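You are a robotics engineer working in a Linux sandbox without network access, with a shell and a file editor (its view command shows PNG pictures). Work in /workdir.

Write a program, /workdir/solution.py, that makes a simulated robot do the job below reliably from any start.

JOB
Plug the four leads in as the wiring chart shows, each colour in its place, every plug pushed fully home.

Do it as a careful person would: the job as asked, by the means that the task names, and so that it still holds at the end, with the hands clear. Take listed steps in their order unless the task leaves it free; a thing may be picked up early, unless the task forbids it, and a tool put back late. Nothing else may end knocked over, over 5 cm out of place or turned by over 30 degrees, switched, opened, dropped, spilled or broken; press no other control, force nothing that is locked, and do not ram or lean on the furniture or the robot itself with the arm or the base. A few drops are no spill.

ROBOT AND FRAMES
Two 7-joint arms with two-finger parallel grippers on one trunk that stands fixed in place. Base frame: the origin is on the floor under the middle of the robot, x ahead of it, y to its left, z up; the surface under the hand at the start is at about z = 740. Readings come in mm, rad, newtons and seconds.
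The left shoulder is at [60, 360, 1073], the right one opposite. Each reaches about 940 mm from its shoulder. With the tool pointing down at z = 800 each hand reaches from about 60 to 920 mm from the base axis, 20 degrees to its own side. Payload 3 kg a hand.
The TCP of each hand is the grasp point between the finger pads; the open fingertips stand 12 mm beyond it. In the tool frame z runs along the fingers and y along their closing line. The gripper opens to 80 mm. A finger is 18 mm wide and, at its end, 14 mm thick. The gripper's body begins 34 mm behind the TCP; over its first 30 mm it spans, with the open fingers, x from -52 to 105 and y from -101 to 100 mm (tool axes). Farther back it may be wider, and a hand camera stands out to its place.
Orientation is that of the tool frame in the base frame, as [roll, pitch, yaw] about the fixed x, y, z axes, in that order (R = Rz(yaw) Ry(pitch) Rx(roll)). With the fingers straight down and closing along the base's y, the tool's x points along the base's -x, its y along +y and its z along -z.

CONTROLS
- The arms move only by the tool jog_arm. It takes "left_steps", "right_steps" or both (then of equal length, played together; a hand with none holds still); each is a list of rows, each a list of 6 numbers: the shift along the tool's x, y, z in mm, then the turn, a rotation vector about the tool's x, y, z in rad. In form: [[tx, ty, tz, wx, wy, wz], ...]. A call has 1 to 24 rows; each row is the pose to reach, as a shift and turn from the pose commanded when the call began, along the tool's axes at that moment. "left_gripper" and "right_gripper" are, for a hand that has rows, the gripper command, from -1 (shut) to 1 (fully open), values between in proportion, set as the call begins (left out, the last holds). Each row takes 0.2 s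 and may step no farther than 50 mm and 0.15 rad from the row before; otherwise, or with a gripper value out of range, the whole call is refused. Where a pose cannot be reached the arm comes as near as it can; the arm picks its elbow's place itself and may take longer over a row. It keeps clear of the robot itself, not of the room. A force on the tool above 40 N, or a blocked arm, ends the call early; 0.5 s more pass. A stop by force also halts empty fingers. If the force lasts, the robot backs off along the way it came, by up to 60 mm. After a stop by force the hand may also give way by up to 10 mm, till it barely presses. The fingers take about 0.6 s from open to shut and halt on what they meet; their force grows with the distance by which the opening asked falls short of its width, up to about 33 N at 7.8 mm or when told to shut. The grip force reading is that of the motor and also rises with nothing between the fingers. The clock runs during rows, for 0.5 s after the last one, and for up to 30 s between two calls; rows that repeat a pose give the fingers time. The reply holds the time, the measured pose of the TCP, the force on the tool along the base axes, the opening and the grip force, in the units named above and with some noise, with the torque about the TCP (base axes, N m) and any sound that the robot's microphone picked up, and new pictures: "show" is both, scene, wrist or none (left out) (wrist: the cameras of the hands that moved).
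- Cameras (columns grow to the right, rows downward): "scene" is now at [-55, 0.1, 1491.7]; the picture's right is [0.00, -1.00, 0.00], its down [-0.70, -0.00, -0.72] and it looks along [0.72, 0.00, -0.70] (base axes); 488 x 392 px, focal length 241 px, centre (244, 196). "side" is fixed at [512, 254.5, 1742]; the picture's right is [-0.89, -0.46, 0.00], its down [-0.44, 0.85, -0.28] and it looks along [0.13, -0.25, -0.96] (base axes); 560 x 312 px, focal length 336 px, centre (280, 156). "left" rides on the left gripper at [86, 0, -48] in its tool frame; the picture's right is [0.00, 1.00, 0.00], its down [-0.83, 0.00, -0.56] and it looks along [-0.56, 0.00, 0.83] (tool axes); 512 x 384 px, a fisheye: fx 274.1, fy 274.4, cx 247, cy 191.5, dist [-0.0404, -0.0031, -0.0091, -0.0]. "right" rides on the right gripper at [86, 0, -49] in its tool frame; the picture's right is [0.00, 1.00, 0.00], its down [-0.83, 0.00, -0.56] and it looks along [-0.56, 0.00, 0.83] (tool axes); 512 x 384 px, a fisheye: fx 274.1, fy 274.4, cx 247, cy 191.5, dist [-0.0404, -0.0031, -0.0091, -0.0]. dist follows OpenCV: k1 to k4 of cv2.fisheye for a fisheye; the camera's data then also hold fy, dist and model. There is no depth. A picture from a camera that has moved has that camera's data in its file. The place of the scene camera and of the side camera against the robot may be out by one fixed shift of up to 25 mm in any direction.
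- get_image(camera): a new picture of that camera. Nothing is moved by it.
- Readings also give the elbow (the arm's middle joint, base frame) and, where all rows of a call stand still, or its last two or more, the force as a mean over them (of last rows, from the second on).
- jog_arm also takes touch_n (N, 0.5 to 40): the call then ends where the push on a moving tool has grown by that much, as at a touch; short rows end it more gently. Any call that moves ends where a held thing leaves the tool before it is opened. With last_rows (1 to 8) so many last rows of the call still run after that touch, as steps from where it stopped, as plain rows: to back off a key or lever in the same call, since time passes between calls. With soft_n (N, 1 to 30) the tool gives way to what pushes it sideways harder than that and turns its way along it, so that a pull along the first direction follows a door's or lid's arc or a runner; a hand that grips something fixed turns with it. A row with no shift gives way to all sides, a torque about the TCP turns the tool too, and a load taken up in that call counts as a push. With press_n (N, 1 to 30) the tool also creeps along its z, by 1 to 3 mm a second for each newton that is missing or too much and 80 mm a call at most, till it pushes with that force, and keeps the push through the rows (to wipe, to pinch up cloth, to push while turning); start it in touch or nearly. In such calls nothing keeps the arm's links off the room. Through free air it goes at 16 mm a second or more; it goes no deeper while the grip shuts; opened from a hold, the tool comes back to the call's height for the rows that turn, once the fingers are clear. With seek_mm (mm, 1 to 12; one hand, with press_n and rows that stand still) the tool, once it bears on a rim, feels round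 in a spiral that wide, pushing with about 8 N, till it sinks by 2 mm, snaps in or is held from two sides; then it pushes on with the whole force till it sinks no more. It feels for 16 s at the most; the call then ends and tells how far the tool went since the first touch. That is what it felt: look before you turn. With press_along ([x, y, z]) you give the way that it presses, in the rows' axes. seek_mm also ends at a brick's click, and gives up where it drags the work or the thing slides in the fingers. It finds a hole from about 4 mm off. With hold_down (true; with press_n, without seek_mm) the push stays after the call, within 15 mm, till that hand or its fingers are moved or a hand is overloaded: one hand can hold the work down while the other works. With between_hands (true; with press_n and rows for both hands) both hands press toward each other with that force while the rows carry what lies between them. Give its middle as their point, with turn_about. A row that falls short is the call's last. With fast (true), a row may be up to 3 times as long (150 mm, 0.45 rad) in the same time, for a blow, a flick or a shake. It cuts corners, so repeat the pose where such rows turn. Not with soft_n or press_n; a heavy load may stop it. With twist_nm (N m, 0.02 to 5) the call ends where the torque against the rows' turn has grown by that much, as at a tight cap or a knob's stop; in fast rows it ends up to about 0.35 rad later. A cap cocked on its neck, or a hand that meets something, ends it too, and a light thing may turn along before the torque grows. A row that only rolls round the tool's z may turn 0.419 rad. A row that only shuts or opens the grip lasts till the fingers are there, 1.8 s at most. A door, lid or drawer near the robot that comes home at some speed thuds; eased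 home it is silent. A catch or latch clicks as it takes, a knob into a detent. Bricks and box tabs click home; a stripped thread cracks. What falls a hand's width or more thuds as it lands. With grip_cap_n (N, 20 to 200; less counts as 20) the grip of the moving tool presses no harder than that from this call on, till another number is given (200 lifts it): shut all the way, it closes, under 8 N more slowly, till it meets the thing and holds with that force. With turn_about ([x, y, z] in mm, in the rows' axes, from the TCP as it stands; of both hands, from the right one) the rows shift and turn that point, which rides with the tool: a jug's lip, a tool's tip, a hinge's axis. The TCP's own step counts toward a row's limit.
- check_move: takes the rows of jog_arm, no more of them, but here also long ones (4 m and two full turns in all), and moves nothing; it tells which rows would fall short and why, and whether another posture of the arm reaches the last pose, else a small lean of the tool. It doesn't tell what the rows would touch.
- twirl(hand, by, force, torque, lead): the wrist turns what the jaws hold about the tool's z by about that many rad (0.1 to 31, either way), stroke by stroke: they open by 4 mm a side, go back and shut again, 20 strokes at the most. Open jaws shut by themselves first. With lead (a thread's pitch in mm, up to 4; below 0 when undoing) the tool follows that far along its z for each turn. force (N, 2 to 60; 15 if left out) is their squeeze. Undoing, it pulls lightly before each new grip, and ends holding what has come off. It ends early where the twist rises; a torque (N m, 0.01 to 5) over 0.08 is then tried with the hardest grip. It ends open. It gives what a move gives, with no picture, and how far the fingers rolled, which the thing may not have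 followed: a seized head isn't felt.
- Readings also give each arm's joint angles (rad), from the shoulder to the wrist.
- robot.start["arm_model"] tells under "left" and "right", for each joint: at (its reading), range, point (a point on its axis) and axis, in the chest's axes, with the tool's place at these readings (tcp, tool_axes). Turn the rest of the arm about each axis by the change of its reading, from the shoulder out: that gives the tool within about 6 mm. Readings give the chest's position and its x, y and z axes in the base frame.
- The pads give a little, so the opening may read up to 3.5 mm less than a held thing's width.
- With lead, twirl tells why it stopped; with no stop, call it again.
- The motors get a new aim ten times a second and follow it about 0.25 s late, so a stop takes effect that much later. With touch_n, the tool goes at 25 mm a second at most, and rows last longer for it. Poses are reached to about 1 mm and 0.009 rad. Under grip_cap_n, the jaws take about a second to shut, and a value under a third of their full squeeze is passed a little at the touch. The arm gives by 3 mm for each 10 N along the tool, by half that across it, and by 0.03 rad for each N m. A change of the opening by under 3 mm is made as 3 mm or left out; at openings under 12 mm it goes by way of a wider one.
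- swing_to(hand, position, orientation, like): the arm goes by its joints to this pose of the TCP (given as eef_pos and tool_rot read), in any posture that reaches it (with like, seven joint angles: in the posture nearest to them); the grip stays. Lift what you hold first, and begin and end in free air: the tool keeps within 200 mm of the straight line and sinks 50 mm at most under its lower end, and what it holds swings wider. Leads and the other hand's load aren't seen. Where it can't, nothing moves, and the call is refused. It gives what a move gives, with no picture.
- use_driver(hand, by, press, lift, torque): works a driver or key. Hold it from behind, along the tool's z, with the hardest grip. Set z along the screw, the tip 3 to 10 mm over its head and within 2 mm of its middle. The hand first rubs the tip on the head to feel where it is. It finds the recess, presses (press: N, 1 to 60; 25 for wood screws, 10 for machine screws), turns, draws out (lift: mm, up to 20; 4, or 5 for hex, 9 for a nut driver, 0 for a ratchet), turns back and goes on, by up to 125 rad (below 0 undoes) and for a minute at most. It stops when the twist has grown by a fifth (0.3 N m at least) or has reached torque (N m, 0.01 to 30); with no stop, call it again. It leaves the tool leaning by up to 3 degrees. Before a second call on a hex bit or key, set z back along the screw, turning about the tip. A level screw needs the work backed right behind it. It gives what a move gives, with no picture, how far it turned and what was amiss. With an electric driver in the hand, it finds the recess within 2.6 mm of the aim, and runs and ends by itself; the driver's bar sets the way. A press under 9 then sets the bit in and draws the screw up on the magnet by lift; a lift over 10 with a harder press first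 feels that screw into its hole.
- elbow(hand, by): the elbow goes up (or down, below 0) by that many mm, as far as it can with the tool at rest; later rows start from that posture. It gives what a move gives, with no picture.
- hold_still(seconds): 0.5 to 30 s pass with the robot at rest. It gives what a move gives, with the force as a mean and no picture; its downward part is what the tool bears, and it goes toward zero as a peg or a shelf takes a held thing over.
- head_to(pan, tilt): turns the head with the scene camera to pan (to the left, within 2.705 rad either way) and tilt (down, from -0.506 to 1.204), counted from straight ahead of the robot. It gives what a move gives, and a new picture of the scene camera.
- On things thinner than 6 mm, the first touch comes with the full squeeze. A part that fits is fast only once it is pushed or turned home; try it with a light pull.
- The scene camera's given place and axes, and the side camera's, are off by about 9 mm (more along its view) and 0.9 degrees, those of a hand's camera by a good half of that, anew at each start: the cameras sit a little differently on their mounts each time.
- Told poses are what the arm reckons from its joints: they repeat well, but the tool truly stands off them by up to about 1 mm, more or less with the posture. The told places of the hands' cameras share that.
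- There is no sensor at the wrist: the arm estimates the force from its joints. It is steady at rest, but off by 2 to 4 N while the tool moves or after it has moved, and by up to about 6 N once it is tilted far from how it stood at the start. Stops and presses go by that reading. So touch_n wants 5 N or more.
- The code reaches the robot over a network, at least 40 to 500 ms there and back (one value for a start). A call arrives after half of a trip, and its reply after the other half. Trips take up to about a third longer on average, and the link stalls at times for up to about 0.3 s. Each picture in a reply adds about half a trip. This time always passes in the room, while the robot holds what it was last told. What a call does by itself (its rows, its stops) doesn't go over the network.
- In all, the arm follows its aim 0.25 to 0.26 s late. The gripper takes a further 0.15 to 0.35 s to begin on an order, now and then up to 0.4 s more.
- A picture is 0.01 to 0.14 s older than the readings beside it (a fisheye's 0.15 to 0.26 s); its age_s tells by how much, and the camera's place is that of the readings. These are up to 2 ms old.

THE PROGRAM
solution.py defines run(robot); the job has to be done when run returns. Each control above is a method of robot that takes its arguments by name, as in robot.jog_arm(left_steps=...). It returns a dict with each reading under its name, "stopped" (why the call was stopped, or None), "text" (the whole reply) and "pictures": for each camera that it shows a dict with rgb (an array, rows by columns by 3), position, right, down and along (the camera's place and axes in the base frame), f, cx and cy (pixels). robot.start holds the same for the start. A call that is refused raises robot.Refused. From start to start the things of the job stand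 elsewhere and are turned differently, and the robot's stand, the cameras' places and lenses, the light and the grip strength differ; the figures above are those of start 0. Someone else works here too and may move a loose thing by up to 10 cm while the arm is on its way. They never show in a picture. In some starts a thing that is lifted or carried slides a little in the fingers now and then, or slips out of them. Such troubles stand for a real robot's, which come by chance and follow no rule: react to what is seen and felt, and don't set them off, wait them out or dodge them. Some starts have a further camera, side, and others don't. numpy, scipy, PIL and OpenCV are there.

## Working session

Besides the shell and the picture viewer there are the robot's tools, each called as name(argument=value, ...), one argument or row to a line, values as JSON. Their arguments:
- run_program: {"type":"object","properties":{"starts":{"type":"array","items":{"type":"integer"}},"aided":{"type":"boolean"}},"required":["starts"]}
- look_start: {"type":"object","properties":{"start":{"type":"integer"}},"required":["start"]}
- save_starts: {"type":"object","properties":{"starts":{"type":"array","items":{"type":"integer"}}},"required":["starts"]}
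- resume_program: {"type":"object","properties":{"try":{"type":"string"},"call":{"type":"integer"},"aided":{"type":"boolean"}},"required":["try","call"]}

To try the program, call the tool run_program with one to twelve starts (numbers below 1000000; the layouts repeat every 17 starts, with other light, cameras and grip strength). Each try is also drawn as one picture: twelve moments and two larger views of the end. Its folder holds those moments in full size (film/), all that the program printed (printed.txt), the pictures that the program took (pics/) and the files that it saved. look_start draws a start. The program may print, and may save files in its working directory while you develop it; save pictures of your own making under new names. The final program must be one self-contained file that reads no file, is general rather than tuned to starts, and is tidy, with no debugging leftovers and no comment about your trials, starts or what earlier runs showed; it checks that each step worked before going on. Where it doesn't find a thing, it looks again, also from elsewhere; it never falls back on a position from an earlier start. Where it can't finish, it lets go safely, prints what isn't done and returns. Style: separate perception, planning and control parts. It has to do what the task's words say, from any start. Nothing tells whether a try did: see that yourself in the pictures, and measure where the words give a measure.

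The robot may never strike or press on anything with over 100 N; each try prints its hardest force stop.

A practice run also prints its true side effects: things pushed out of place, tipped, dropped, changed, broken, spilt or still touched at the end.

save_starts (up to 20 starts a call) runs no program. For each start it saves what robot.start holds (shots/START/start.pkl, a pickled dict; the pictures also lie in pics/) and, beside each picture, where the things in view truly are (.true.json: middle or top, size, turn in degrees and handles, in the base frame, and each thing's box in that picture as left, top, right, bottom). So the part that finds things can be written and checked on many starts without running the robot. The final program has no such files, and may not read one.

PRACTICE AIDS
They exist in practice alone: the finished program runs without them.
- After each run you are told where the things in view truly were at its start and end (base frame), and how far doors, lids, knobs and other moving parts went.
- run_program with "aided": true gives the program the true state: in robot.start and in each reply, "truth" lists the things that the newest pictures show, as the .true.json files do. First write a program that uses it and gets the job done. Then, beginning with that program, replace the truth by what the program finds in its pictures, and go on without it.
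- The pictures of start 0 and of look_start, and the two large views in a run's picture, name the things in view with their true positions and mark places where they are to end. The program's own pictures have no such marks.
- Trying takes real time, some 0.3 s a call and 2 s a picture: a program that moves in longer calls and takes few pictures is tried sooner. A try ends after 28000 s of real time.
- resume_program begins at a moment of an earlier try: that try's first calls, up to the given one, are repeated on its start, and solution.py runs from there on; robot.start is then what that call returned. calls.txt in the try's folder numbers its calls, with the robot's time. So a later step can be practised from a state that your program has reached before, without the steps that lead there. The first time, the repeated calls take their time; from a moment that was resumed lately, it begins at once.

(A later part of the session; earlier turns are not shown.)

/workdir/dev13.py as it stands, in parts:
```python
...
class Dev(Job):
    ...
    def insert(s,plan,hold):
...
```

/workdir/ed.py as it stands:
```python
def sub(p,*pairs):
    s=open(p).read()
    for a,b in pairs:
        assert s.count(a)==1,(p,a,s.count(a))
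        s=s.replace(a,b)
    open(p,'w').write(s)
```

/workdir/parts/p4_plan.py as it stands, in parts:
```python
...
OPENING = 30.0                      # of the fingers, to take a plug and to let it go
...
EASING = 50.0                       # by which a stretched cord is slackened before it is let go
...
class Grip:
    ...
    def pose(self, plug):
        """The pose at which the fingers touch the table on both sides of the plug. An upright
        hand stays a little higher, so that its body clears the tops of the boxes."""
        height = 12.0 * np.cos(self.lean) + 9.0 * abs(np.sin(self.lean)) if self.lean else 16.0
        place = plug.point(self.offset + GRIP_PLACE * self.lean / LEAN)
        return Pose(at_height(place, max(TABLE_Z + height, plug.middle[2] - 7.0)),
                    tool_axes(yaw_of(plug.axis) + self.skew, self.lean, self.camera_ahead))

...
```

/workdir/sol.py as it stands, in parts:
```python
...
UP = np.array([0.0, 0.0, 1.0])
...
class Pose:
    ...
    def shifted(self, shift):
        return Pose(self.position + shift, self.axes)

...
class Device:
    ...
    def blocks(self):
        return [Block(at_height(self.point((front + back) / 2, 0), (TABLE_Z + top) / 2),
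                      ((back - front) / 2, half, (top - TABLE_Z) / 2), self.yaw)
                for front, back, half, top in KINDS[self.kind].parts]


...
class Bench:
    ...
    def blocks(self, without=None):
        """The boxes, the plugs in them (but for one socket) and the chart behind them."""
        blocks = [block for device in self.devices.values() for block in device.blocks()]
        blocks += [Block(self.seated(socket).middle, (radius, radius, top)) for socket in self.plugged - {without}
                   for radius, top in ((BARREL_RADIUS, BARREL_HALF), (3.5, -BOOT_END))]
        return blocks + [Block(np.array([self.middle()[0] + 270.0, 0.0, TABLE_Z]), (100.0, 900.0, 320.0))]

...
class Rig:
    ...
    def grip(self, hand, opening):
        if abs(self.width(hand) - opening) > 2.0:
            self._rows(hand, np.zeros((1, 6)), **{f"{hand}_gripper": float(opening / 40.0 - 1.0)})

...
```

```bash
cd /workdir && ls && cmp solution.py runs/032_start79530/solution.py && echo same && diff -ru parts_032 parts | head -500
```

```text
__pycache__
ab.py
ba0.pkl
ba0.py
build.py
cache_hold.py
dev.py
dev13.py
dg.py
dl.py
drv.py
drvb.py
drvf.py
drvn.py
ed.py
ev_hold.py
ev_leads.py
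ex.py
ex1.py
exb.py
faults.json
hd.py
hold.pkl
land.py
land2.py
leads.pkl
lg.py
lib0.py
marks.pkl
mock.py
mont.py
montage.py
mounts.pkl
mounts_old.pkl
mv.py
mv2.py
o1.txt
o2.txt
p2d_hold_draft.py
parts
parts_021
parts_023
parts_024
parts_026
parts_028
parts_032
pics
rb.py
res.py
runs
shots
shs.py
shw.py
sol.py
solution.py
start0
strips.py
t1.py
t2.py
t_ba.py
t_ba2.py
t_bias.py
t_c2.py
t_c3.py
t_c4.py
t_c5.py
t_chart.py
t_chart2.py
t_chart3.py
t_cord.py
t_en.py
t_leads.py
t_lean.py
t_lk.py
t_lk2.py
t_lk3.py
t_ly.py
t_marks.py
t_mk.py
t_nr.py
t_p2.py
t_plan.py
t_stand.py
t_stand2.py
t_th.py
t_tip.py
t_tip2.py
t_tr.py
t_tr2.py
t_tr3.py
t_un.py
tb.py
tip.pkl
tr.py
tt.py
un.py
use_drv.sh
v
same
diff -ru parts_032/p1_base.py parts/p1_base.py
--- parts_032/p1_base.py	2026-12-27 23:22:57.689229834 +0000
+++ parts/p1_base.py	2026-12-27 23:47:26.042070801 +0000
@@ -4,7 +4,7 @@
 sockets. A plug is gripped off the table with the hand leaning by up to 45 degrees, so that
 half a roll of the wrist stands it upright in full view of the hand camera. It is sighted
 onto its socket and pushed until it is heard to snap in. A plug that lies badly is first laid
-elsewhere. At the end, all plugs are looked over.
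+elsewhere, or drawn out by its cord. At the end, all plugs are looked over.
 
 Parts: geometry and the model of the work, perception, planning, control.
 Lengths are in mm, in the base frame unless said otherwise.
@@ -38,6 +38,7 @@
 BOOT_END, GRIP_PLACE, PIN_END = -27.0, -4.0, 49.0
 SEATED_Z = DECK_Z + 19.0            # the middle of the barrel of a plug that is fully home
 PIN_DEPTH = PIN_END - (SEATED_Z - DECK_Z)
+CORD_LENGTH = 280.0                 # from boot to boot
 PROUD = 5.0                         # a plug that seems to stand higher than this is not home
 
 LEAN = np.pi / 4                    # of the hand from the vertical, gripping and plugging in
diff -ru parts_032/p2c_leads.py parts/p2c_leads.py
--- parts_032/p2c_leads.py	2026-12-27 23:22:57.689248934 +0000
+++ parts/p2c_leads.py	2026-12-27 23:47:26.047022964 +0000
@@ -5,6 +5,7 @@
 # The colours as (log red/green, log blue/green), less those of the table top.
 COLOURS = {"YELLOW": (0.22, -1.05), "RED": (1.15, -0.15), "BLUE": (-0.38, 0.55), "GREEN": (-0.8, -0.7)}
 LYING_Z = TABLE_Z + BARREL_RADIUS
+CORD_STEP = 8.0
 
 
 def chroma(view):
@@ -112,3 +113,22 @@
     middle = first.middle + rise * slopes[0]
     agreed = rise < 30.0 and flat_distance(middle, last.middle + rise * slopes[1]) < 6.0
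     return Plug(middle, first.axis) if agreed else None
+
+
+def traced_cord(views, colour, plug):
+    """Points of the cord that leaves this plug, CORD_STEP apart, as far as it can be followed.
+    Of many smooth paths, the one is kept that shows the colour best in all views but one."""
+    shades = [blurred(np.minimum(tint(view, colour), 0.5), 1.2) * view.clear for view in views]
+    bends = np.array(list(itertools.product(np.linspace(-0.4, 0.4, 5), repeat=3)))
+    paths = np.array([[plug.point(BOOT_END + CORD_STEP), plug.point(BOOT_END)]])
+    costs, marks = np.zeros(1), np.zeros((1, 0))
+    for _ in range(round(CORD_LENGTH / CORD_STEP)):
+        ends = paths[:, -1:] + CORD_STEP * unit(unit(paths[:, -1:] - paths[:, -2:-1]) + bends)
+        seen = np.sort([view.sample(shade, ends) for view, shade in zip(views, shades)], 0)
+        totals = costs[:, None] + 0.3 * (bends ** 2).sum(1) - seen[1] - seen.mean(0) + (ends[..., 2] < TABLE_Z)
+        ends, order = ends.reshape(-1, 3), np.argsort(totals.ravel())
+        kept = order[np.sort(np.unique(np.round(ends[order] / 2.5), axis=0, return_index=True)[1])[:200]]
+        paths = np.hstack([paths[kept // len(bends)], ends[kept, None]])
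+        costs, marks = totals.ravel()[kept], np.column_stack([marks[kept // len(bends)], seen[1].ravel()[kept]])
+    lost = np.convolve(marks[0] < 0.12, np.ones(4), "valid") == 4
+    return paths[0, 1:lost.argmax() + 2 if lost.any() else None]
diff -ru parts_032/p4_plan.py parts/p4_plan.py
--- parts_032/p4_plan.py	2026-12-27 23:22:57.689207074 +0000
+++ parts/p4_plan.py	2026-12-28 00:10:01.217253477 +0000
@@ -5,6 +5,7 @@
 OPENING = 30.0                      # of the fingers, to take a plug and to let it go
 CARRY_Z = TABLE_Z + 365.0           # of the TCP when a whole lead hangs from the hand
 CORD_SPAN = 235.0                   # how far apart the boots of one lead may be taken
+EASING = 50.0                       # by which a stretched cord is slackened before it is let go
 
 
 @dataclass(frozen=True)
@@ -121,9 +122,24 @@
             "nearest": near.shifted(111.0 * outward + 15.0 * UP)}
 
 
-def laying_poses(laid, grip, lift):
+def laying_poses(laid, grip, easing):
     rest = grip.straight().pose(laid)
-    return {"over": rest.shifted(lift * UP), "rest": rest}
+    return {"over": rest.shifted(30.0 * UP), "rest": rest.shifted(-easing * laid.axis)}
+
+
+def dragging_poses(course, index, outward, roll, camera_ahead):
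+    """For taking a cord at this point of its course, with the hand nearly square to it and rolled
+    about it, and for leading it high over the plug at which it begins and outward from there."""
+    along, length = unit(course[index + 1] - course[index - 1]), index * CORD_STEP
+    axes = rotation(roll * along) @ tool_axes(yaw_of(along), LEAN * along[2], camera_ahead)
+    grip = Pose(at_height(course[index], max(course[index][2] - 3.0, TABLE_Z + 12.0)), axes)
+    upright = tool_axes(yaw_of(outward), 0.0, camera_ahead)
+    stretched = unit(length * outward + 0.7 * (CORD_LENGTH - length - 100.0) * UP)
+    return {"look": grip.shifted(-80.0 * axes[:, 2]), "above": grip.shifted(-30.0 * axes[:, 2]), "grip": grip,
+            "lifted": Pose(course[0] + 0.75 * length * unit(unit(grip.position - course[0]) + 1.5 * UP), axes),
+            "turned": Pose(course[0] + 0.75 * length * unit(outward + UP), upright),
+            "over": Pose(course[0] + 0.85 * length * stretched, upright),
+            "rest": Pose(course[0] + 0.7 * length * stretched, upright)}
 
 
 class Planner:
@@ -136,8 +152,8 @@
         self.failures = Counter()   # by (colour, grip, hand); those after the pick also by the grip's lean
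         self.laid = []              # the (colour, place) of every plug that has been moved
 
-    def hand_room(self, poses, socket=None, opening=OPENING):
-        return hand_room(poses, self.bench.blocks(socket), opening) + 4.0 * self.daring
+    def hand_room(self, poses, socket):
+        return hand_room(poses, self.bench.blocks(socket), OPENING) + 4.0 * self.daring
 
     def other_cords(self, colour):
         """Points of the other leads on the table, after a few far from it, so that there are always some."""
@@ -158,7 +174,7 @@
     def can_grip(self, colour, plug, grip, slack=0.0):
         """Whether the fingers and the hand have room for this grip."""
         return (self.finger_room(colour, plug, grip) + 2.0 * slack > 3.0 - 14.0 * self.daring
-                and self.hand_room([grip.pose(plug)], None, grip.opening) + slack > 0)
+                and hand_room([grip.pose(plug)], self.bench.blocks(), grip.opening) + slack > 0)
 
     def box_room(self, points):
         return np.min([block.distance(points) for device in self.bench.devices.values()
@@ -313,13 +329,31 @@
                         over = Pose(at_height(laid.point(-120.0), CARRY_Z), grip.straight().pose(laid).axes)
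                         poses |= {"raised": raised_pose(plug, grip, self.bench.middle()),
                                   "carried": over, "lowered": over.shifted(-60.0 * UP)}
-                    yield Plan(colour, plug, grip, poses | laying_poses(laid, grip, 30.0)), hand
+                    yield Plan(colour, plug, grip, poses | laying_poses(laid, grip, EASING * anchored)), hand
 
             plan = self.best(candidates())
             if plan is not None and any(self.plugging(colour, laid, end, self.hands_for(colour, plug)) for end in ends):
                 return plan
         return None
 
+    def dragging(self, socket, course):
+        """A plan that takes the cord which has this course from this socket, as near to its loose end
+        as there is room, and draws it out from the boxes; or None."""
+        colour = self.bench.colour_of(socket)
+        outward = self.trails(colour, socket)[0]
+
+        def candidates():
+            indices = range(len(course) - 3, 11, -1)
+            for index, ahead, roll in itertools.product(indices, (True, False), (0.0, 0.35, -0.35)):
+                poses = dragging_poses(course, index, outward, roll, ahead)
+                if (hand_room([poses["grip"]], [TABLE], OPENING) > -2.0
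+                        and flat_distance(self.other_cords(colour), course[index]).min() > 25.0):
+                    for hand in nearer_first(course[index]):
+                        yield Plan(colour, self.bench.seated(socket), Grip(), poses), hand
+
+        self.daring = 0.0
+        return self.best(candidates())
+
     def reseating(self, socket):
         """A plan that grips the plug which stands in this socket, to push it home; or None."""
         place, hold = self.bench.place(socket), Grip().hold()
diff -ru parts_032/p6_scout.py parts/p6_scout.py
--- parts_032/p6_scout.py	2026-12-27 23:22:57.689283184 +0000
+++ parts/p6_scout.py	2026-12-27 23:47:26.053521459 +0000
@@ -111,6 +111,17 @@
                     return True
         return False
 
+    def trace(self, socket):
+        """The course of the cord from the plug in this socket; it is empty if too few views are had."""
+        bench, views = self.bench, []
+        for yaw, slant in ((0.9, 0.6), (0.0, 0.1), (0.0, 0.85), (-0.9, 0.6)):
+            target = bench.seated(socket).middle - 30.0 * level(0.0)
+            view = self.view_from(viewing_pose(target, 300.0, yaw, slant))
+            if view is not None:
+                note_devices(bench, view, target, 0.0)
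+                views.append(view)
+        return traced_cord(views, bench.colour_of(socket), bench.seated(socket)) if len(views) > 2 else []
+
     def locate(self, name):
         """Looks for a box around the place where it was last seen."""
         for yaw, slant in ((0.0, 0.4), (0.6, 0.6), (-0.6, 0.6)):
diff -ru parts_032/p7_job.py parts/p7_job.py
--- parts_032/p7_job.py	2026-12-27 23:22:57.689300764 +0000
+++ parts/p7_job.py	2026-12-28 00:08:04.881852137 +0000
@@ -228,6 +228,22 @@
         if height is None or height > PROUD:
             self.scout.inspect(self.colour)
 
+    def drag(self):
+        """Takes a cord, and draws the plug at its loose end out onto free table."""
+        rig, hand, poses = self.rig, self.hand, self.plan.poses
+        self.scout.begin(self.plan.route)
+        rig.grip(hand, OPENING)
+        try:
+            rig.jog(hand, poses["above"])
+            rig.line(hand, poses["grip"], step=2.0, touch_n=6.0)
+            rig.grip(hand, 0.0)
+            for name in ("lifted", "turned", "over", "rest"):
+                if rig.width(hand) < 1.0:
+                    raise Setback(f"the fingers do not hold the {self.colour} cord")
+                rig.follow(self.plan.route, poses[name])
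+        finally:
+            self.let_go()
+
     def reseat(self):
         """Takes a new grip on the plug that stands in the socket, and pushes it again."""
         self.scout.begin(self.plan.route)
@@ -276,12 +292,21 @@
         elif (plan := self.choose()) is not None:
             self.handler(plan).run()
         else:
-            self.steps += 10
-            self.planner.failures.clear()
-            self.missing.clear()
-            for colour in self.bench.unfinished():
-                self.bench.loose[colour] = []
-            raise Setback("no plug can be taken")
+            print("No plug can be taken where it lies.")
+            self.start_afresh()
+
+    def start_afresh(self):
+        """Forgets what has failed and where the loose plugs lie, and draws out those that hang on a box."""
+        bench = self.bench
+        self.steps += 5
+        self.planner.failures.clear()
+        self.missing.clear()
+        bench.loose.update({colour: [] for colour in bench.unfinished()})
+        for socket in sorted(bench.plugged):
+            if bench.open_ends(bench.colour_of(socket)):
+                plan = self.planner.dragging(socket, self.scout.trace(socket))
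+                if plan is not None:
+                    self.handler(plan).drag()
 
     def work(self):
         while (self.bench.unfinished() or self.bench.proud) and self.steps < self.MOST_STEPS:
```

```bash
cd /workdir && cp -r parts parts_drag && cp parts_032/*.py parts/ && cat > /tmp/e.py <<'EOF'
import sys
sys.path.insert(0, '/workdir')
from ed import sub
sub('parts/p4_plan.py',
    ("CORD_SPAN = 235.0                   # how far apart the boots of one lead may be taken\n",
     "CORD_SPAN = 235.0                   # how far apart the boots of one lead may be taken\n"
     "EASING = 50.0                       # by which a stretched cord is slackened before it is let go\n"),
    ("def laying_poses(laid, grip, lift):", "def laying_poses(laid, grip, easing):"),
    ('return {"over": rest.shifted(lift * UP), "rest": rest}',
     'return {"over": rest.shifted(30.0 * UP), "rest": rest.shifted(-easing * laid.axis)}'),
    ("def hand_room(self, poses, socket=None, opening=OPENING):", "def hand_room(self, poses, socket):"),
    ("return hand_room(poses, self.bench.blocks(socket), opening) + 4.0 * self.daring",
     "return hand_room(poses, self.bench.blocks(socket), OPENING) + 4.0 * self.daring"),
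    ("and self.hand_room([grip.pose(plug)], None, grip.opening) + slack > 0)",
     "and hand_room([grip.pose(plug)], self.bench.blocks(), grip.opening) + slack > 0)"),
    ("laying_poses(laid, grip, 30.0)), hand", "laying_poses(laid, grip, EASING * anchored)), hand"))
EOF
python3 /tmp/e.py && diff -ru parts_032 parts; grep -n "hand_room" parts/*.py; cat parts/p4_plan.py
```

```text
diff -ru parts_032/p4_plan.py parts/p4_plan.py
--- parts_032/p4_plan.py	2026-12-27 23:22:57.689207074 +0000
+++ parts/p4_plan.py	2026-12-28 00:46:04.694228635 +0000
@@ -5,6 +5,7 @@
 OPENING = 30.0                      # of the fingers, to take a plug and to let it go
 CARRY_Z = TABLE_Z + 365.0           # of the TCP when a whole lead hangs from the hand
 CORD_SPAN = 235.0                   # how far apart the boots of one lead may be taken
+EASING = 50.0                       # by which a stretched cord is slackened before it is let go
 
 
 @dataclass(frozen=True)
@@ -121,9 +122,9 @@
             "nearest": near.shifted(111.0 * outward + 15.0 * UP)}
 
 
-def laying_poses(laid, grip, lift):
+def laying_poses(laid, grip, easing):
     rest = grip.straight().pose(laid)
-    return {"over": rest.shifted(lift * UP), "rest": rest}
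+    return {"over": rest.shifted(30.0 * UP), "rest": rest.shifted(-easing * laid.axis)}
 
 
 class Planner:
@@ -136,8 +137,8 @@
         self.failures = Counter()   # by (colour, grip, hand); those after the pick also by the grip's lean
         self.laid = []              # the (colour, place) of every plug that has been moved
 
-    def hand_room(self, poses, socket=None, opening=OPENING):
-        return hand_room(poses, self.bench.blocks(socket), opening) + 4.0 * self.daring
+    def hand_room(self, poses, socket):
+        return hand_room(poses, self.bench.blocks(socket), OPENING) + 4.0 * self.daring
 
     def other_cords(self, colour):
         """Points of the other leads on the table, after a few far from it, so that there are always some."""
@@ -158,7 +159,7 @@
     def can_grip(self, colour, plug, grip, slack=0.0):
         """Whether the fingers and the hand have room for this grip."""
         return (self.finger_room(colour, plug, grip) + 2.0 * slack > 3.0 - 14.0 * self.daring
-                and self.hand_room([grip.pose(plug)], None, grip.opening) + slack > 0)
+                and hand_room([grip.pose(plug)], self.bench.blocks(), grip.opening) + slack > 0)
 
     def box_room(self, points):
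         return np.min([block.distance(points) for device in self.bench.devices.values()
@@ -313,7 +314,7 @@
                         over = Pose(at_height(laid.point(-120.0), CARRY_Z), grip.straight().pose(laid).axes)
                         poses |= {"raised": raised_pose(plug, grip, self.bench.middle()),
                                   "carried": over, "lowered": over.shifted(-60.0 * UP)}
-                    yield Plan(colour, plug, grip, poses | laying_poses(laid, grip, 30.0)), hand
+                    yield Plan(colour, plug, grip, poses | laying_poses(laid, grip, EASING * anchored)), hand
 
             plan = self.best(candidates())
             if plan is not None and any(self.plugging(colour, laid, end, self.hands_for(colour, plug)) for end in ends):
parts/p3_arm.py:34:def hand_room(poses, blocks, opening):
parts/p4_plan.py:140:    def hand_room(self, poses, socket):
parts/p4_plan.py:141:        return hand_room(poses, self.bench.blocks(socket), OPENING) + 4.0 * self.daring
parts/p4_plan.py:162:                and hand_room([grip.pose(plug)], self.bench.blocks(), grip.opening) + slack > 0)
parts/p4_plan.py:181:        if self.hand_room(subdivided(poses, 25.0, 0.2), socket) < 0:
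parts/p4_plan.py:223:            room = self.hand_room([standing_pose(hold, seat, yaw)], socket)
parts/p6_scout.py:23:        if hand_room([pose], self.blocks(), 80.0) < 10.0:


# ---- Picking a plug up and bringing it to its socket, or to a better place

OPENING = 30.0                      # of the fingers, to take a plug and to let it go
CARRY_Z = TABLE_Z + 365.0           # of the TCP when a whole lead hangs from the hand
CORD_SPAN = 235.0                   # how far apart the boots of one lead may be taken
EASING = 50.0                       # by which a stretched cord is slackened before it is let go


@dataclass(frozen=True)
class Grip:
    """A way to take a lying plug: the hand leans toward the pin, or away from it. It may come
    askew, for the closing fingers turn the plug straight, and off the barrel's middle."""
    lean: float = LEAN
    skew: float = 0.0
    camera_ahead: bool = True
    offset: float = 0.0

    @property
    def opening(self):
        return OPENING + 44.0 * abs(self.skew)

    @property
    def thickness(self):
        return 2 * (BARREL_RADIUS if abs(self.offset) < BARREL_HALF else PIN_RADIUS)

    def straight(self):
        return replace(self, skew=0.0)

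    def pose(self, plug):
        """The pose at which the fingers touch the table on both sides of the plug. An upright
        hand stays a little higher, so that its body clears the tops of the boxes."""
        height = 12.0 * np.cos(self.lean) + 9.0 * abs(np.sin(self.lean)) if self.lean else 16.0
        place = plug.point(self.offset + GRIP_PLACE * self.lean / LEAN)
        return Pose(at_height(place, max(TABLE_Z + height, plug.middle[2] - 7.0)),
                    tool_axes(yaw_of(plug.axis) + self.skew, self.lean, self.camera_ahead))

    def hold(self):
        """The plug in the tool frame, once it is gripped."""
        plug = Plug(LYING_Z * UP, level(0.0))
        return plug.in_tool(self.straight().pose(plug))


# The grips that may be used, best first.
PLUGGING_GRIPS = sorted((Grip(lean, skew) for lean in (LEAN, 0.67, 0.57) for skew in (0.0, 0.25, -0.25, 0.5, -0.5)),
                        key=lambda grip: LEAN - grip.lean + 0.4 * abs(grip.skew))
MOVING_GRIPS = [Grip(lean, skew, ahead) for skew in (0.0, 0.4, -0.4) for lean, ahead in
                ((-0.3, False), (0.3, True), (-0.3, True), (0.3, False), (-LEAN, False), (LEAN, True))]
MOVING_GRIPS += [Grip(0.0, skew, ahead, offset) for offset in (0.0, 14.0, -14.0, 34.0, -28.0)
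                 for skew in (0.0, 0.4, -0.4) for ahead in (False, True)]


@dataclass
class Plan:
    """What a hand does with one plug; its poses, by name, all lie on the route."""
    colour: str
    plug: Plug
    grip: Grip
    poses: dict
    socket: tuple = None            # None if the plug is only laid elsewhere
    route: Route = None

    @property
    def hand(self):
        return self.route.hand


def nearer_first(point):
    return HANDS if point[1] > 0 else HANDS[::-1]


def standing_pose(hold, tip, yaw):
    """The pose, leaning toward yaw, at which the held plug stands upright on this point."""
    axes = tool_axes(yaw, np.arctan2(hold.axis[0], hold.axis[2]))
    return Pose(tip - axes @ hold.point(PIN_END), axes)


def picking_poses(plug, grip, lift):
    pose = grip.pose(plug)
    return {"look": pose.shifted(75.0 * UP - 25.0 * pose.axes[:, 2]), "above": pose.shifted(40.0 * UP),
            "grip": pose, "lifted": pose.shifted(lift * UP)}


def raised_pose(plug, grip, row):
    """The whole lead hangs from the hand, with its free end well before the row of sockets."""
    back = max(plug.point(-120.0)[0] - row[0] + 160.0, 0.0)
    return Pose(at_height(plug.point(-40.0) - back * level(0.0), CARRY_Z), grip.pose(plug).axes)


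def halfway_pose(start, end, hand):
    """The middle of a turn; a roll of the wrist goes the way round that this arm allows."""
    halfway = start.toward(end, 0.5).shifted(20.0 * UP)
    roll = rotation_vector(start.axes.T @ end.axes)
    if np.linalg.norm(roll) > 2.2 and roll[2] * SIDE[hand] > 0:
        halfway.axes = halfway.axes @ rotation(np.pi * unit(roll))
    return halfway


def seating_poses(place, yaw, hold):
    seat = standing_pose(hold, place - PIN_DEPTH * UP, yaw)
    return {"hover": seat.shifted((PIN_DEPTH + 8.0) * UP), "seat": seat}


def nearing_poses(place, yaw, start, hand):
    """For a lead's second plug; the camera sees the socket beyond it."""
    near = Pose(place + 60.0 * UP, tool_axes(yaw, LEAN))
    sight = near.shifted(70.0 * UP - 65.0 * level(yaw))
    return {"halfway": halfway_pose(start, sight, hand), "sight": sight,
            "nearer": near.shifted(50.0 * UP - 57.0 * level(yaw)),
            "nearest": near.shifted(30.0 * UP - 49.0 * level(yaw))}


def landing_poses(place, yaw, outward, back):
    """For a lead's first plug: the hanging one is set down on the way in, so that it trails
    behind the hand and stays away from the box."""
    near = Pose(place + 60.0 * UP, tool_axes(yaw, LEAN))
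    carried = Pose(at_height(place + back * outward, CARRY_Z - 30.0), near.axes)
    return {"carried": carried, "lowered": carried.shifted(-75.0 * UP),
            "sight": near.shifted(135.0 * outward + 75.0 * UP),
            "nearer": near.shifted(123.0 * outward + 45.0 * UP),
            "nearest": near.shifted(111.0 * outward + 15.0 * UP)}


def laying_poses(laid, grip, easing):
    rest = grip.straight().pose(laid)
    return {"over": rest.shifted(30.0 * UP), "rest": rest.shifted(-easing * laid.axis)}


class Planner:
    """Chooses hand, grip and way for what is to be done with a plug."""
    GOOD_COST = 4.0

    def __init__(self, bench, models):
        self.bench, self.models = bench, models
        self.daring = 0.0           # from 0 to 1: how much of the usual gaps may be given up
        self.failures = Counter()   # by (colour, grip, hand); those after the pick also by the grip's lean
        self.laid = []              # the (colour, place) of every plug that has been moved

    def hand_room(self, poses, socket):
        return hand_room(poses, self.bench.blocks(socket), OPENING) + 4.0 * self.daring

    def other_cords(self, colour):
        """Points of the other leads on the table, after a few far from it, so that there are always some."""
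        return np.vstack([np.zeros((4, 3)), *[points for other, points in self.bench.cords.items() if other != colour]])

    def clutter(self, colour, but):
        """Points of the other leads, and of this lead's plugs but one, on the table."""
        points = [[plug.point(along) for along in range(-27, 50, 3)]
                  for plugs in self.bench.loose.values() for plug in plugs if plug is not but]
        return np.vstack([self.other_cords(colour), *points])

    def finger_room(self, colour, plug, grip=Grip()):
        """The gap between the clutter and the patch of table that the fingers sweep."""
        half = (9.0, grip.opening / 2 + 14.0, 50.0)
        patch = Block(plug.point(grip.offset - 2.0), half, yaw_of(plug.axis) + grip.skew)
        return np.sort(patch.distance(self.clutter(colour, plug)))[3]

    def can_grip(self, colour, plug, grip, slack=0.0):
        """Whether the fingers and the hand have room for this grip."""
        return (self.finger_room(colour, plug, grip) + 2.0 * slack > 3.0 - 14.0 * self.daring
                and hand_room([grip.pose(plug)], self.bench.blocks(), grip.opening) + slack > 0)

    def box_room(self, points):
        return np.min([block.distance(points) for device in self.bench.devices.values()
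                       for block in device.blocks()])

    def on_table(self, point):
        """Whether the point is in the part of the table that lies before the boxes."""
        origins = np.array([device.origin for device in self.bench.devices.values()])
        return (point[0] > self.bench.middle()[0] - 400.0
                and origins[:, 1].min() - 130.0 < point[1] < origins[:, 1].max() + 130.0)

    def within_cord(self, colour, plug):
        """Whether the plug can be here without pulling at the lead's end that is plugged in."""
        return all(np.linalg.norm(anchor.point(BOOT_END) - plug.point(BOOT_END)) < CORD_SPAN
                   for anchor in self.bench.anchors(colour))

    def routes(self, hand, poses, anchors=(0,), socket=None):
        """This arm's ways through the poses, best first."""
        if self.hand_room(subdivided(poses, 25.0, 0.2), socket) < 0:
            return []
        routes = [route for anchor in anchors
                  for route in self.models[hand].routes(poses, self.bench.blocks(socket), anchor, 10.0 * self.daring)]
        return sorted(routes, key=lambda route: route.cost)

    def routed(self, plan, hand):
        """The plan with this arm's best route, or None. While a whole lead hangs from the hand,
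        the arm is free to change its posture."""
        poses = list(plan.poses.values())
        if "carried" in plan.poses:
            split = list(plan.poses).index("carried")
            seconds = self.routes(hand, poses[split:], [len(poses) - split - 1], plan.socket)
            firsts = self.routes(hand, poses[:split], [1]) if seconds else []
            route = self.models[hand].bridged(firsts, seconds, self.bench.blocks())
        else:
            route = next(iter(self.routes(hand, poses, [1, len(poses) - 1], plan.socket)), None)
        return replace(plan, route=route) if route else None

    def best(self, candidates):
        """Of pairs of a plan and a hand, the first that is good, or else the best."""
        plans = []
        for plan, hand in candidates:
            plan = self.routed(plan, hand)
            if plan is not None:
                plans.append(plan)
                if plan.route.cost < self.GOOD_COST or len(plans) > 4:
                    break
        return min(plans, key=lambda plan: plan.route.cost, default=None)

    def pickings(self, colour, plug, grips, hands):
        """The pairs of a grip and a hand with which the plug can be taken, best first."""
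        for grip, hand in itertools.product(grips, hands):
            if (max(self.failures[colour, key, hand] for key in (grip, grip.lean)) < 2
                    and self.can_grip(colour, plug, grip)
                    and self.routes(hand, list(picking_poses(plug, grip, 50.0).values()))):
                yield grip, hand

    def plugging_yaws(self, socket, liked, hold):
        """The ways that the hand may lean at this socket, best first."""
        seat, rated = self.bench.place(socket) - PIN_DEPTH * UP, []
        for yaw in np.linspace(-0.9, 0.9, 13):
            room = self.hand_room([standing_pose(hold, seat, yaw)], socket)
            if room > 0:
                rated.append((abs(yaw - liked) - 0.05 * min(room, 8.0), yaw))
        return [yaw for _, yaw in sorted(rated)]

    def entering(self, plan, hold, posture, miss):
        """The plan's ending, from this posture on and for the plug as it sits in the fingers; or
        None. The pin is aimed so far beyond the socket."""
        model, liked, rated = self.models[plan.hand], yaw_of(plan.poses["seat"].axes[:, 2]), []
        for yaw in self.plugging_yaws(plan.socket, liked, hold)[:7]:
            poses = seating_poses(self.bench.place(plan.socket) + miss * level(yaw), yaw, hold)
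            way = [model.pose_at(posture), *poses.values()]
            rated += [(route.cost + 6.0 * abs(yaw - liked), replace(plan, poses=poses, route=route))
                      for route in model.routes(way, self.bench.blocks(plan.socket), slack=20.0, like=posture)]
        return min(rated, key=lambda pair: pair[0], default=(0.0, None))[1]

    def trails(self, colour, socket):
        """Directions out from the socket along which the lead's other plug may be drawn, best first."""
        place, cords = at_height(self.bench.place(socket), LYING_Z), self.other_cords(colour)

        def worth(outward):
            rooms = [min(flat_distance(cords, place + way * outward).min(), 40.0) for way in (100, 130, 160, 200)]
            return 0.5 * np.mean(rooms) + self.box_room(place + 110.0 * outward)

        return sorted((level(np.pi + swerve) for swerve in (0.0, 0.25, -0.25, 0.5, -0.5)), key=worth, reverse=True)

    def hands_for(self, colour, plug):
        """The hands that may stand this plug upright. The half roll of the wrist swings a hanging
        lead to the hand's inner side; unless its cord curls that way, it ends toward the boxes."""
        if self.bench.anchors(colour) or self.daring > 0.5:
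            return nearer_first(plug.middle)
        curl = ((self.bench.cords[colour] - plug.middle) @ Grip().pose(plug).axes[:, 1]).sum()
        return ("right",) if curl > 0 else ("left",)

    def plugging(self, colour, plug, socket, hands):
        """A plan that puts this plug into this socket, or None."""
        place, first = self.bench.place(socket), not self.bench.anchors(colour)

        def candidates(grip, hand):
            start = picking_poses(plug, grip, 100.0)
            liked = -SIDE[hand] * (0.6 if first else 0.15)
            for yaw in self.plugging_yaws(socket, liked, grip.hold())[:7:1 if first else 2]:
                ending = seating_poses(place, yaw, grip.hold())
                if not self.routes(hand, list(ending.values()), socket=socket):
                    continue
                if first:
                    raised = raised_pose(plug, grip, self.bench.middle())
                    ways = [{"raised": raised} | landing_poses(place, yaw, outward, back)
                            for outward in self.trails(colour, socket)[:2] for back in (270.0, 220.0)]
                else:
                    ways = [nearing_poses(place, yaw, start["lifted"], hand)]
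                for way in ways:
                    yield Plan(colour, plug, grip, start | way | ending, socket), hand

        pickings = itertools.islice(self.pickings(colour, plug, PLUGGING_GRIPS, hands), 8)
        return self.best(pair for picking in pickings for pair in candidates(*picking))

    def resting_places(self, colour, plug):
        """Plugs laid on free table, from where they are likely to be plugged in well."""
        bench, anchors = self.bench, self.bench.anchors(colour)
        clutter = self.clutter(colour, plug)
        middle = np.mean([bench.place(end) for end in bench.open_ends(colour)], 0)
        rated = []
        for back, left in itertools.product(range(120, 301, 20), range(-210, 211, 30)):
            spot = at_height(middle + [-back, left, 0.0], LYING_Z)
            outward = yaw_of(spot - anchors[0].middle) if anchors else 0.0
            for swerve in (-0.8, -0.4, 0.0, 0.4, 0.8):
                laid = Plug(spot, level(outward + swerve))
                box_room = self.box_room(spot)
                if not (self.on_table(laid.point(-150.0)) and self.within_cord(colour, laid)
                        and box_room > (140.0 if anchors else 90.0)):
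                    continue
                span = min(model.span(Grip().pose(laid)) for model in self.models.values())
                room = min(flat_distance(clutter, laid.point(along)).min() for along in (-60.0, -15.0, 15.0, 40.0))
                worth = (min(room, 50.0) - 0.1 * abs(spot[1] - 0.7 * middle[1]) - 20.0 * abs(swerve)
                         + (0.5 if anchors else -0.05) * box_room - 500.0 * max(span - 0.9, 0.0)
                         - 25.0 * sum(own == colour and flat_distance(place, spot) < 60.0 for own, place in self.laid))
                if room > 12.0:
                    rated.append((worth, laid))
        return [laid for _, laid in sorted(rated, key=lambda pair: -pair[0])]

    def moving(self, colour, plug):
        """A plan that lays this plug where a plan for plugging it in exists, or None."""
        ends, anchored = self.bench.open_ends(colour), bool(self.bench.anchors(colour))
        grips = list(itertools.islice(self.pickings(colour, plug, MOVING_GRIPS, nearer_first(plug.middle)), 5))
        for laid in self.resting_places(colour, plug)[:45:3] if grips else []:

            def candidates():
                for grip, hand in grips:
                    poses = picking_poses(plug, grip, 30.0)
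                    if not anchored:
                        over = Pose(at_height(laid.point(-120.0), CARRY_Z), grip.straight().pose(laid).axes)
                        poses |= {"raised": raised_pose(plug, grip, self.bench.middle()),
                                  "carried": over, "lowered": over.shifted(-60.0 * UP)}
                    yield Plan(colour, plug, grip, poses | laying_poses(laid, grip, EASING * anchored)), hand

            plan = self.best(candidates())
            if plan is not None and any(self.plugging(colour, laid, end, self.hands_for(colour, plug)) for end in ends):
                return plan
        return None

    def reseating(self, socket):
        """A plan that grips the plug which stands in this socket, to push it home; or None."""
        place, hold = self.bench.place(socket), Grip().hold()
        plug = Plug(self.bench.seated(socket).point(-self.bench.proud[socket]), -UP)

        def candidates():
            for yaw, hand in itertools.product(self.plugging_yaws(socket, 0.0, hold), HANDS):
                grip = standing_pose(hold, plug.point(PIN_END), yaw)
                poses = {"look": grip.shifted(-70.0 * grip.axes[:, 2]), "grip": grip,
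                         "seat": seating_poses(place, yaw, hold)["seat"]}
                yield Plan(self.bench.colour_of(socket), plug, Grip(), poses, socket), hand

        self.daring = 0.5
        return self.best(candidates())

    def order(self):
        """The unfinished leads: first those begun, then those with a clear table before their sockets."""
        def urgency(colour):
            front = np.mean([self.bench.place(end) for end in self.bench.wiring[colour]], 0) - 140.0 * level(0.0)
            return len(self.bench.open_ends(colour)), (flat_distance(self.other_cords(colour), front) < 130.0).sum()
        return sorted(self.bench.unfinished(), key=urgency)

    def next_step(self, colour, daring):
        """The best thing to do next with a plug of this lead that has room for the fingers."""
        self.daring = daring
        plugs = sorted(self.bench.loose.get(colour, []), key=lambda plug: -self.finger_room(colour, plug))
        plans = []
        for socket, plug in itertools.product(self.bench.open_ends(colour), plugs):
            plans.append(self.plugging(colour, plug, socket, self.hands_for(colour, plug)))
            if plans[-1] is not None and plans[-1].route.cost < self.GOOD_COST:
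                break
        plans = [plan for plan in plans if plan is not None and plan.route.cost < 3 * self.GOOD_COST]
        best = min(plans, key=lambda plan: plan.route.cost, default=None)
        may_trail = self.bench.anchors(colour) and all(own != colour for own, _ in self.laid)
        if best is None or may_trail and best.route.cost > self.GOOD_COST:
            return next(filter(None, (self.moving(colour, plug) for plug in plugs)), best)
        return best
```

```bash
cd /workdir && cat parts/p7_job.py
```

```text
class Handler:
    """Carries out one plan: takes the plug up and plugs it in, or lays it elsewhere."""
    PUSH = 25.0                     # N
    # Shifts of the hand for looking at a plug: toward the camera's side, sideways, up.
    PEEKS = ((0, 0, 0), (-35, 55, 35), (45, 0, 60), (-35, -55, 35), (-70, 0, 90))

    def __init__(self, rig, scout, planner, plan):
        self.rig, self.scout, self.planner, self.bench = rig, scout, planner, planner.bench
        self.plan, self.hand, self.colour = plan, plan.hand, plan.colour
        self.hold = plan.grip.hold()
        self.snaps = rig.snaps

    def run(self):
        """Each stage counts as a failure until the whole plan has worked."""
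        failures, grip = self.planner.failures, self.plan.grip
        failures[self.colour, grip, self.hand] += 1
        pose = self.aim()
        failures[self.colour, grip, self.hand] += 1
        try:
            self.pick(pose)
            failures[self.colour, grip.lean, self.hand] += 1
            self.carry()
            if self.plan.socket:
                self.plug_in()
            else:
                self.set_down(self.plan.poses["rest"])
                self.planner.laid.append((self.colour, self.plan.poses["rest"].position))
        except Setback:
            self.put_back()
            raise
        failures.clear()

    def holds_plug(self, askew=False):
        return self.plan.grip.thickness - 3.0 < self.rig.width(self.hand) < 2 * BARREL_RADIUS + (8.0 if askew else 1.5)

    def check_hold(self, askew=False):
        if not self.holds_plug(askew):
            raise Setback(f"the {self.colour} plug has slipped from the fingers")

    def socket_shift(self):
        """How far the socket has been found to lie from where it was planned."""
        planned = self.plan.grip.hold().in_base(self.plan.poses["seat"]).middle
        return at_height(self.bench.place(self.plan.socket) - planned, 0.0)

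    def sightings(self):
        """Looks at the plug from around the route's beginning, where the hand's shadow may hide
        it, until it has been seen twice. Gives pairs of the plug and the eye."""
        look, known, seen = self.plan.poses["look"], self.plan.plug, []
        for shift in self.PEEKS:
            pose = look.shifted(rotation(yaw_of(look.axes[:, 0]) * UP) @ shift)
            if len(seen) < 2 and self.planner.routes(self.hand, [look, pose]):
                if any(shift):
                    self.rig.line(self.hand, pose, step=30.0)
                view, old = self.rig.look(self.hand), self.bench.loose[self.colour]
                note_devices(self.bench, view, known.middle, 0.0)
                self.scout.note(view)
                seen += [(plug, view.position) for plug in self.bench.loose[self.colour]
                         if not any(plug is other for other in old) and plug.is_like(known)][:1]
        return seen

    def aim(self):
        """Brings the open hand over the plug, and gives the pose at which to grip it."""
        plan, loose = self.plan, self.bench.loose
        self.scout.begin(plan.route)
        self.rig.grip(self.hand, 80.0)
        seen = self.sightings()
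        plug = placed_in_height(seen) if seen else None
        loose[self.colour] = [other for other in loose[self.colour] if not other.is_like(plan.plug)]
        if plug is None:
            raise Setback(f"the {self.colour} plug is not where it was")
        loose[self.colour].append(plug)
        if plan.socket and np.linalg.norm(self.socket_shift()) > 15.0:
            raise Setback(f"{plan.socket[0]} has been moved")
        if not self.planner.can_grip(self.colour, plug, plan.grip, slack=2.0):
            raise Setback(f"the {self.colour} plug lies otherwise than was thought")
        pose = plan.grip.pose(plug)
        self.rig.jog(self.hand, plan.poses["look"], step=30.0)
        self.rig.grip(self.hand, plan.grip.opening)
        self.rig.jog(self.hand, pose.shifted(40.0 * UP))
        return pose

    def pick(self, pose):
        rig, hand = self.rig, self.hand
        self.touch_down(pose)
        rig.grip(hand, 0.0)
        self.bench.loose[self.colour] = []
        if not self.holds_plug(askew=True):
            raise Setback(f"the fingers missed the {self.colour} plug")
        if self.holds_plug() and self.plan.socket and not self.bench.anchors(self.colour):
            gauge_camera(rig.look(hand), self.colour, self.hold)
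        rig.jog(hand, self.plan.poses["lifted"])

    def touch_down(self, pose):
        """Lowers the hand to this pose, or until the fingers touch the table."""
        self.rig.jog(self.hand, pose.shifted(20.0 * UP))
        self.rig.line(self.hand, pose.shifted(-2.0 * UP), step=2.0, touch_n=6.0)

    def carry(self):
        for name, pose in self.plan.poses.items():
            if name in ("raised", "carried", "lowered", "sight", "over"):
                self.bench.cords[self.colour] = at_height(pose.position, LYING_Z)[None]
                self.rig.follow(self.plan.route, pose)
                if name == "carried":
                    self.rig.wait(1.5)          # for the hanging end to swing less
                self.check_hold(askew=True)

    def set_down(self, pose):
        self.touch_down(pose)
        self.rig.grip(self.hand, OPENING)
        self.rig.jog(self.hand, pose.shifted(50.0 * UP))
        self.bench.cords[self.colour] = at_height(pose.position, LYING_Z)[None]

    def put_back(self):
        """After a setback: lays what is still held where it came from, and withdraws."""
        if 2.0 < self.rig.width(self.hand) < OPENING - 5.0:
            with suppress(Setback):
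                self.rig.follow(self.plan.route.reversed(), self.plan.poses["above"])
                self.set_down(self.plan.poses["grip"])
                return
        self.let_go()

    def let_go(self):
        self.rig.grip(self.hand, OPENING)
        here = self.rig.pose(self.hand)
        self.rig.line(self.hand, here.shifted(-70.0 * here.axes[:, 2]))

    def look_at_socket(self, views, trust):
        """Adds a picture of the held plug. Tells whether it shows the socket's box."""
        self.check_hold()
        views.append(self.rig.look(self.hand))
        seen = note_devices(self.bench, views[-1], self.bench.place(self.plan.socket), trust)
        return any(name == self.plan.socket[0] for name, _ in seen)

    def sight(self):
        """Finds where the socket is and how the plug sits in the fingers."""
        poses, views = self.plan.poses, []
        for shift in ((0, 0, 0), (-20, 35, 15), (-20, -35, 15), (-40, 0, 50)):
            self.rig.jog(self.hand, poses["sight"].shifted(self.socket_shift() + shift))
            if self.look_at_socket(views, 0.4):
                break
        else:
            raise Unseen(self.plan.socket[0])
        if np.linalg.norm(self.socket_shift()) > 25.0:
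            raise Setback(f"{self.plan.socket[0]} has been moved")
        for name in ("nearer", "nearest"):
            self.rig.follow(self.plan.route, poses[name])
            self.look_at_socket(views, 0.25)
        hold = held_plug(views[-3:], self.colour, self.plan.grip.hold())
        if hold is None or hold.axis @ self.hold.axis < np.cos(0.3):
            raise Setback(f"the {self.colour} plug does not sit well in the fingers")
        self.hold = hold

    def depth(self):
        """How far the tip of the held plug is below the top of the boxes."""
        return DECK_Z - self.hold.in_base(self.rig.pose(self.hand)).point(PIN_END)[2]

    def enter(self, miss):
        """Brings the tip of the pin into the socket, aiming so far beyond it. Tells if it is in."""
        rig, hand, socket = self.rig, self.hand, self.plan.socket
        ending = self.planner.entering(self.plan, self.hold, rig.posture(hand), miss)
        if ending is None:
            self.planner.daring = 1.0
            ending = self.planner.entering(self.plan, self.hold, rig.posture(hand), miss)
        if ending is None:
            raise Setback(f"the hand has no room at {' '.join(socket)}")
        rig.follow(ending.route, ending.poses["hover"])
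        self.check_hold()
        rig.line(hand, ending.poses["hover"].shifted(-20.0 * UP), step=2.0, touch_n=10.0)
        if self.depth() < 6.0 and not rig.press(hand, np.zeros((1, 6)), 12.0, self.hold.axis, seek_mm=7.0)["stopped"]:
            return False
        return self.depth() > 6.0

    def rock(self, angle, count, force):
        """Pushes the plug in its socket while tilting it to and fro."""
        rows = np.outer(angle * np.sin(np.linspace(0.0, 2 * np.pi, count + 1)[1:]), np.eye(6)[4])
        pivot = self.hold.point(PIN_END - self.depth() / 2)
        self.rig.press(self.hand, rows, force, self.hold.axis, turn_about=pivot.tolist())

    def push(self):
        seat = self.rig.pose(self.hand).shifted((self.depth() - PIN_DEPTH - 9.0) * UP)
        self.rig.line(self.hand, seat, step=2.0, touch_n=self.PUSH + 3.0)

    def push_home(self):
        """Pushes, frees the plug if it binds, and ends with a steady push. Tells whether it was
        heard to snap in."""
        self.push()
        for angle in (0.0, 0.08, 0.0, 0.12):
            if self.snapped() or self.depth() > PIN_DEPTH + 3.0:
                break
            if angle:
                self.rock(angle, 24, self.PUSH)
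            else:
                self.rig.press(self.hand, np.zeros((1, 6)), self.PUSH, self.hold.axis, seek_mm=3.0)
        if self.snapped():
            self.rock(0.02, 20 if self.rig.reading["stopped"] else 10, self.PUSH - 4.0)
        return self.snapped()

    def snapped(self):
        return self.rig.snaps > self.snaps

    def lift_out(self):
        """Draws the plug out of its socket. Tells whether it came without a pull."""
        free = self.rig.pose(self.hand).shifted((self.depth() + 12.0) * UP)
        self.rig.line(self.hand, self.rig.pose(self.hand))
        return not self.rig.line(self.hand, free, step=3.0, touch_n=6.0)["stopped"]

    def plug_in(self):
        socket = self.plan.socket
        for miss in (0.0, -4.0, 4.0):
            self.sight()
            if self.enter(miss) and self.push_home() or not self.lift_out():
                break
        else:
            raise Setback(f"the {self.colour} plug does not go into {' '.join(socket)}")
        if not self.snapped():
            self.push()
            self.bench.proud[socket] = max(PIN_DEPTH - self.depth(), 0.0)
        self.bench.plugged.add(socket)
        self.bench.cords[self.colour] = np.zeros((0, 3))
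        self.leave()

    def leave(self):
        """Lets go of the plug in its socket, and looks whether it stands there and is home."""
        self.let_go()
        height = standing_height(self.rig.look(self.hand), self.colour, self.bench.place(self.plan.socket))
        if height is None or height > PROUD:
            self.scout.inspect(self.colour)

    def reseat(self):
        """Takes a new grip on the plug that stands in the socket, and pushes it again."""
        self.scout.begin(self.plan.route)
        self.rig.grip(self.hand, OPENING)
        try:
            self.rig.jog(self.hand, self.plan.poses["grip"], step=8.0)
            self.rig.grip(self.hand, 0.0)
            if self.holds_plug():
                self.push()
                self.rock(0.04, 16, self.PUSH)
        finally:
            self.leave()


class Job:
    """Goes on with the best step that is open, until all plugs are in and have been looked over."""
    MOST_STEPS = 45

    def __init__(self, robot):
        self.rig = Rig(robot)
        self.bench = Bench()
        self.scout = Scout(self.rig, self.bench)
        self.planner = Planner(self.bench, self.rig.models)
        self.steps = 0
        self.missing = set()        # the colours that have been looked for in vain

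    def handler(self, plan):
        return Handler(self.rig, self.scout, self.planner, plan)

    def choose(self):
        for daring, colour in itertools.product((0.0, 0.5, 1.0), self.planner.order()):
            if not self.bench.loose[colour] and colour not in self.missing and not self.scout.search(colour):
                self.missing.add(colour)
            plan = self.planner.next_step(colour, daring)
            if plan is not None:
                return plan
        return None

    def step(self):
        if self.bench.proud:
            socket = next(iter(self.bench.proud))
            plan = self.planner.reseating(socket)
            del self.bench.proud[socket]
            if plan is not None:
                self.handler(plan).reseat()
        elif (plan := self.choose()) is not None:
            self.handler(plan).run()
        else:
            self.steps += 10
            self.planner.failures.clear()
            self.missing.clear()
            for colour in self.bench.unfinished():
                self.bench.loose[colour] = []
            raise Setback("no plug can be taken")

    def work(self):
        while (self.bench.unfinished() or self.bench.proud) and self.steps < self.MOST_STEPS:
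            self.steps += 1
            try:
                self.step()
            except Setback as setback:
                print(f"Setback: {setback}")
                if isinstance(setback, Unseen):
                    self.scout.locate(setback.name)

    def faults(self):
        bench = self.bench
        if not bench.wiring:
            return ["no lead is plugged in"]
        empty = [(colour, socket) for colour in bench.wiring for socket in bench.open_ends(colour)]
        return ([f"no {colour} plug is in {' '.join(socket)}" for colour, socket in empty]
                + [f"the plug in {' '.join(socket)} is not fully home" for socket in bench.proud])

    def run(self):
        try:
            self.scout.survey()
            for _ in range(3):
                self.work()
                for colour in self.bench.wiring:
                    self.scout.inspect(colour)
                if not self.faults():
                    break
        except Setback as setback:
            print(f"Setback: {setback}")
        for hand in HANDS:
            with suppress(Setback):
                self.scout.park(hand)
        faults = self.faults()
        print("Not done: " + "; ".join(faults) if faults else "All leads are plugged in as the chart shows.")


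def run(robot):
    Job(robot).run()
```

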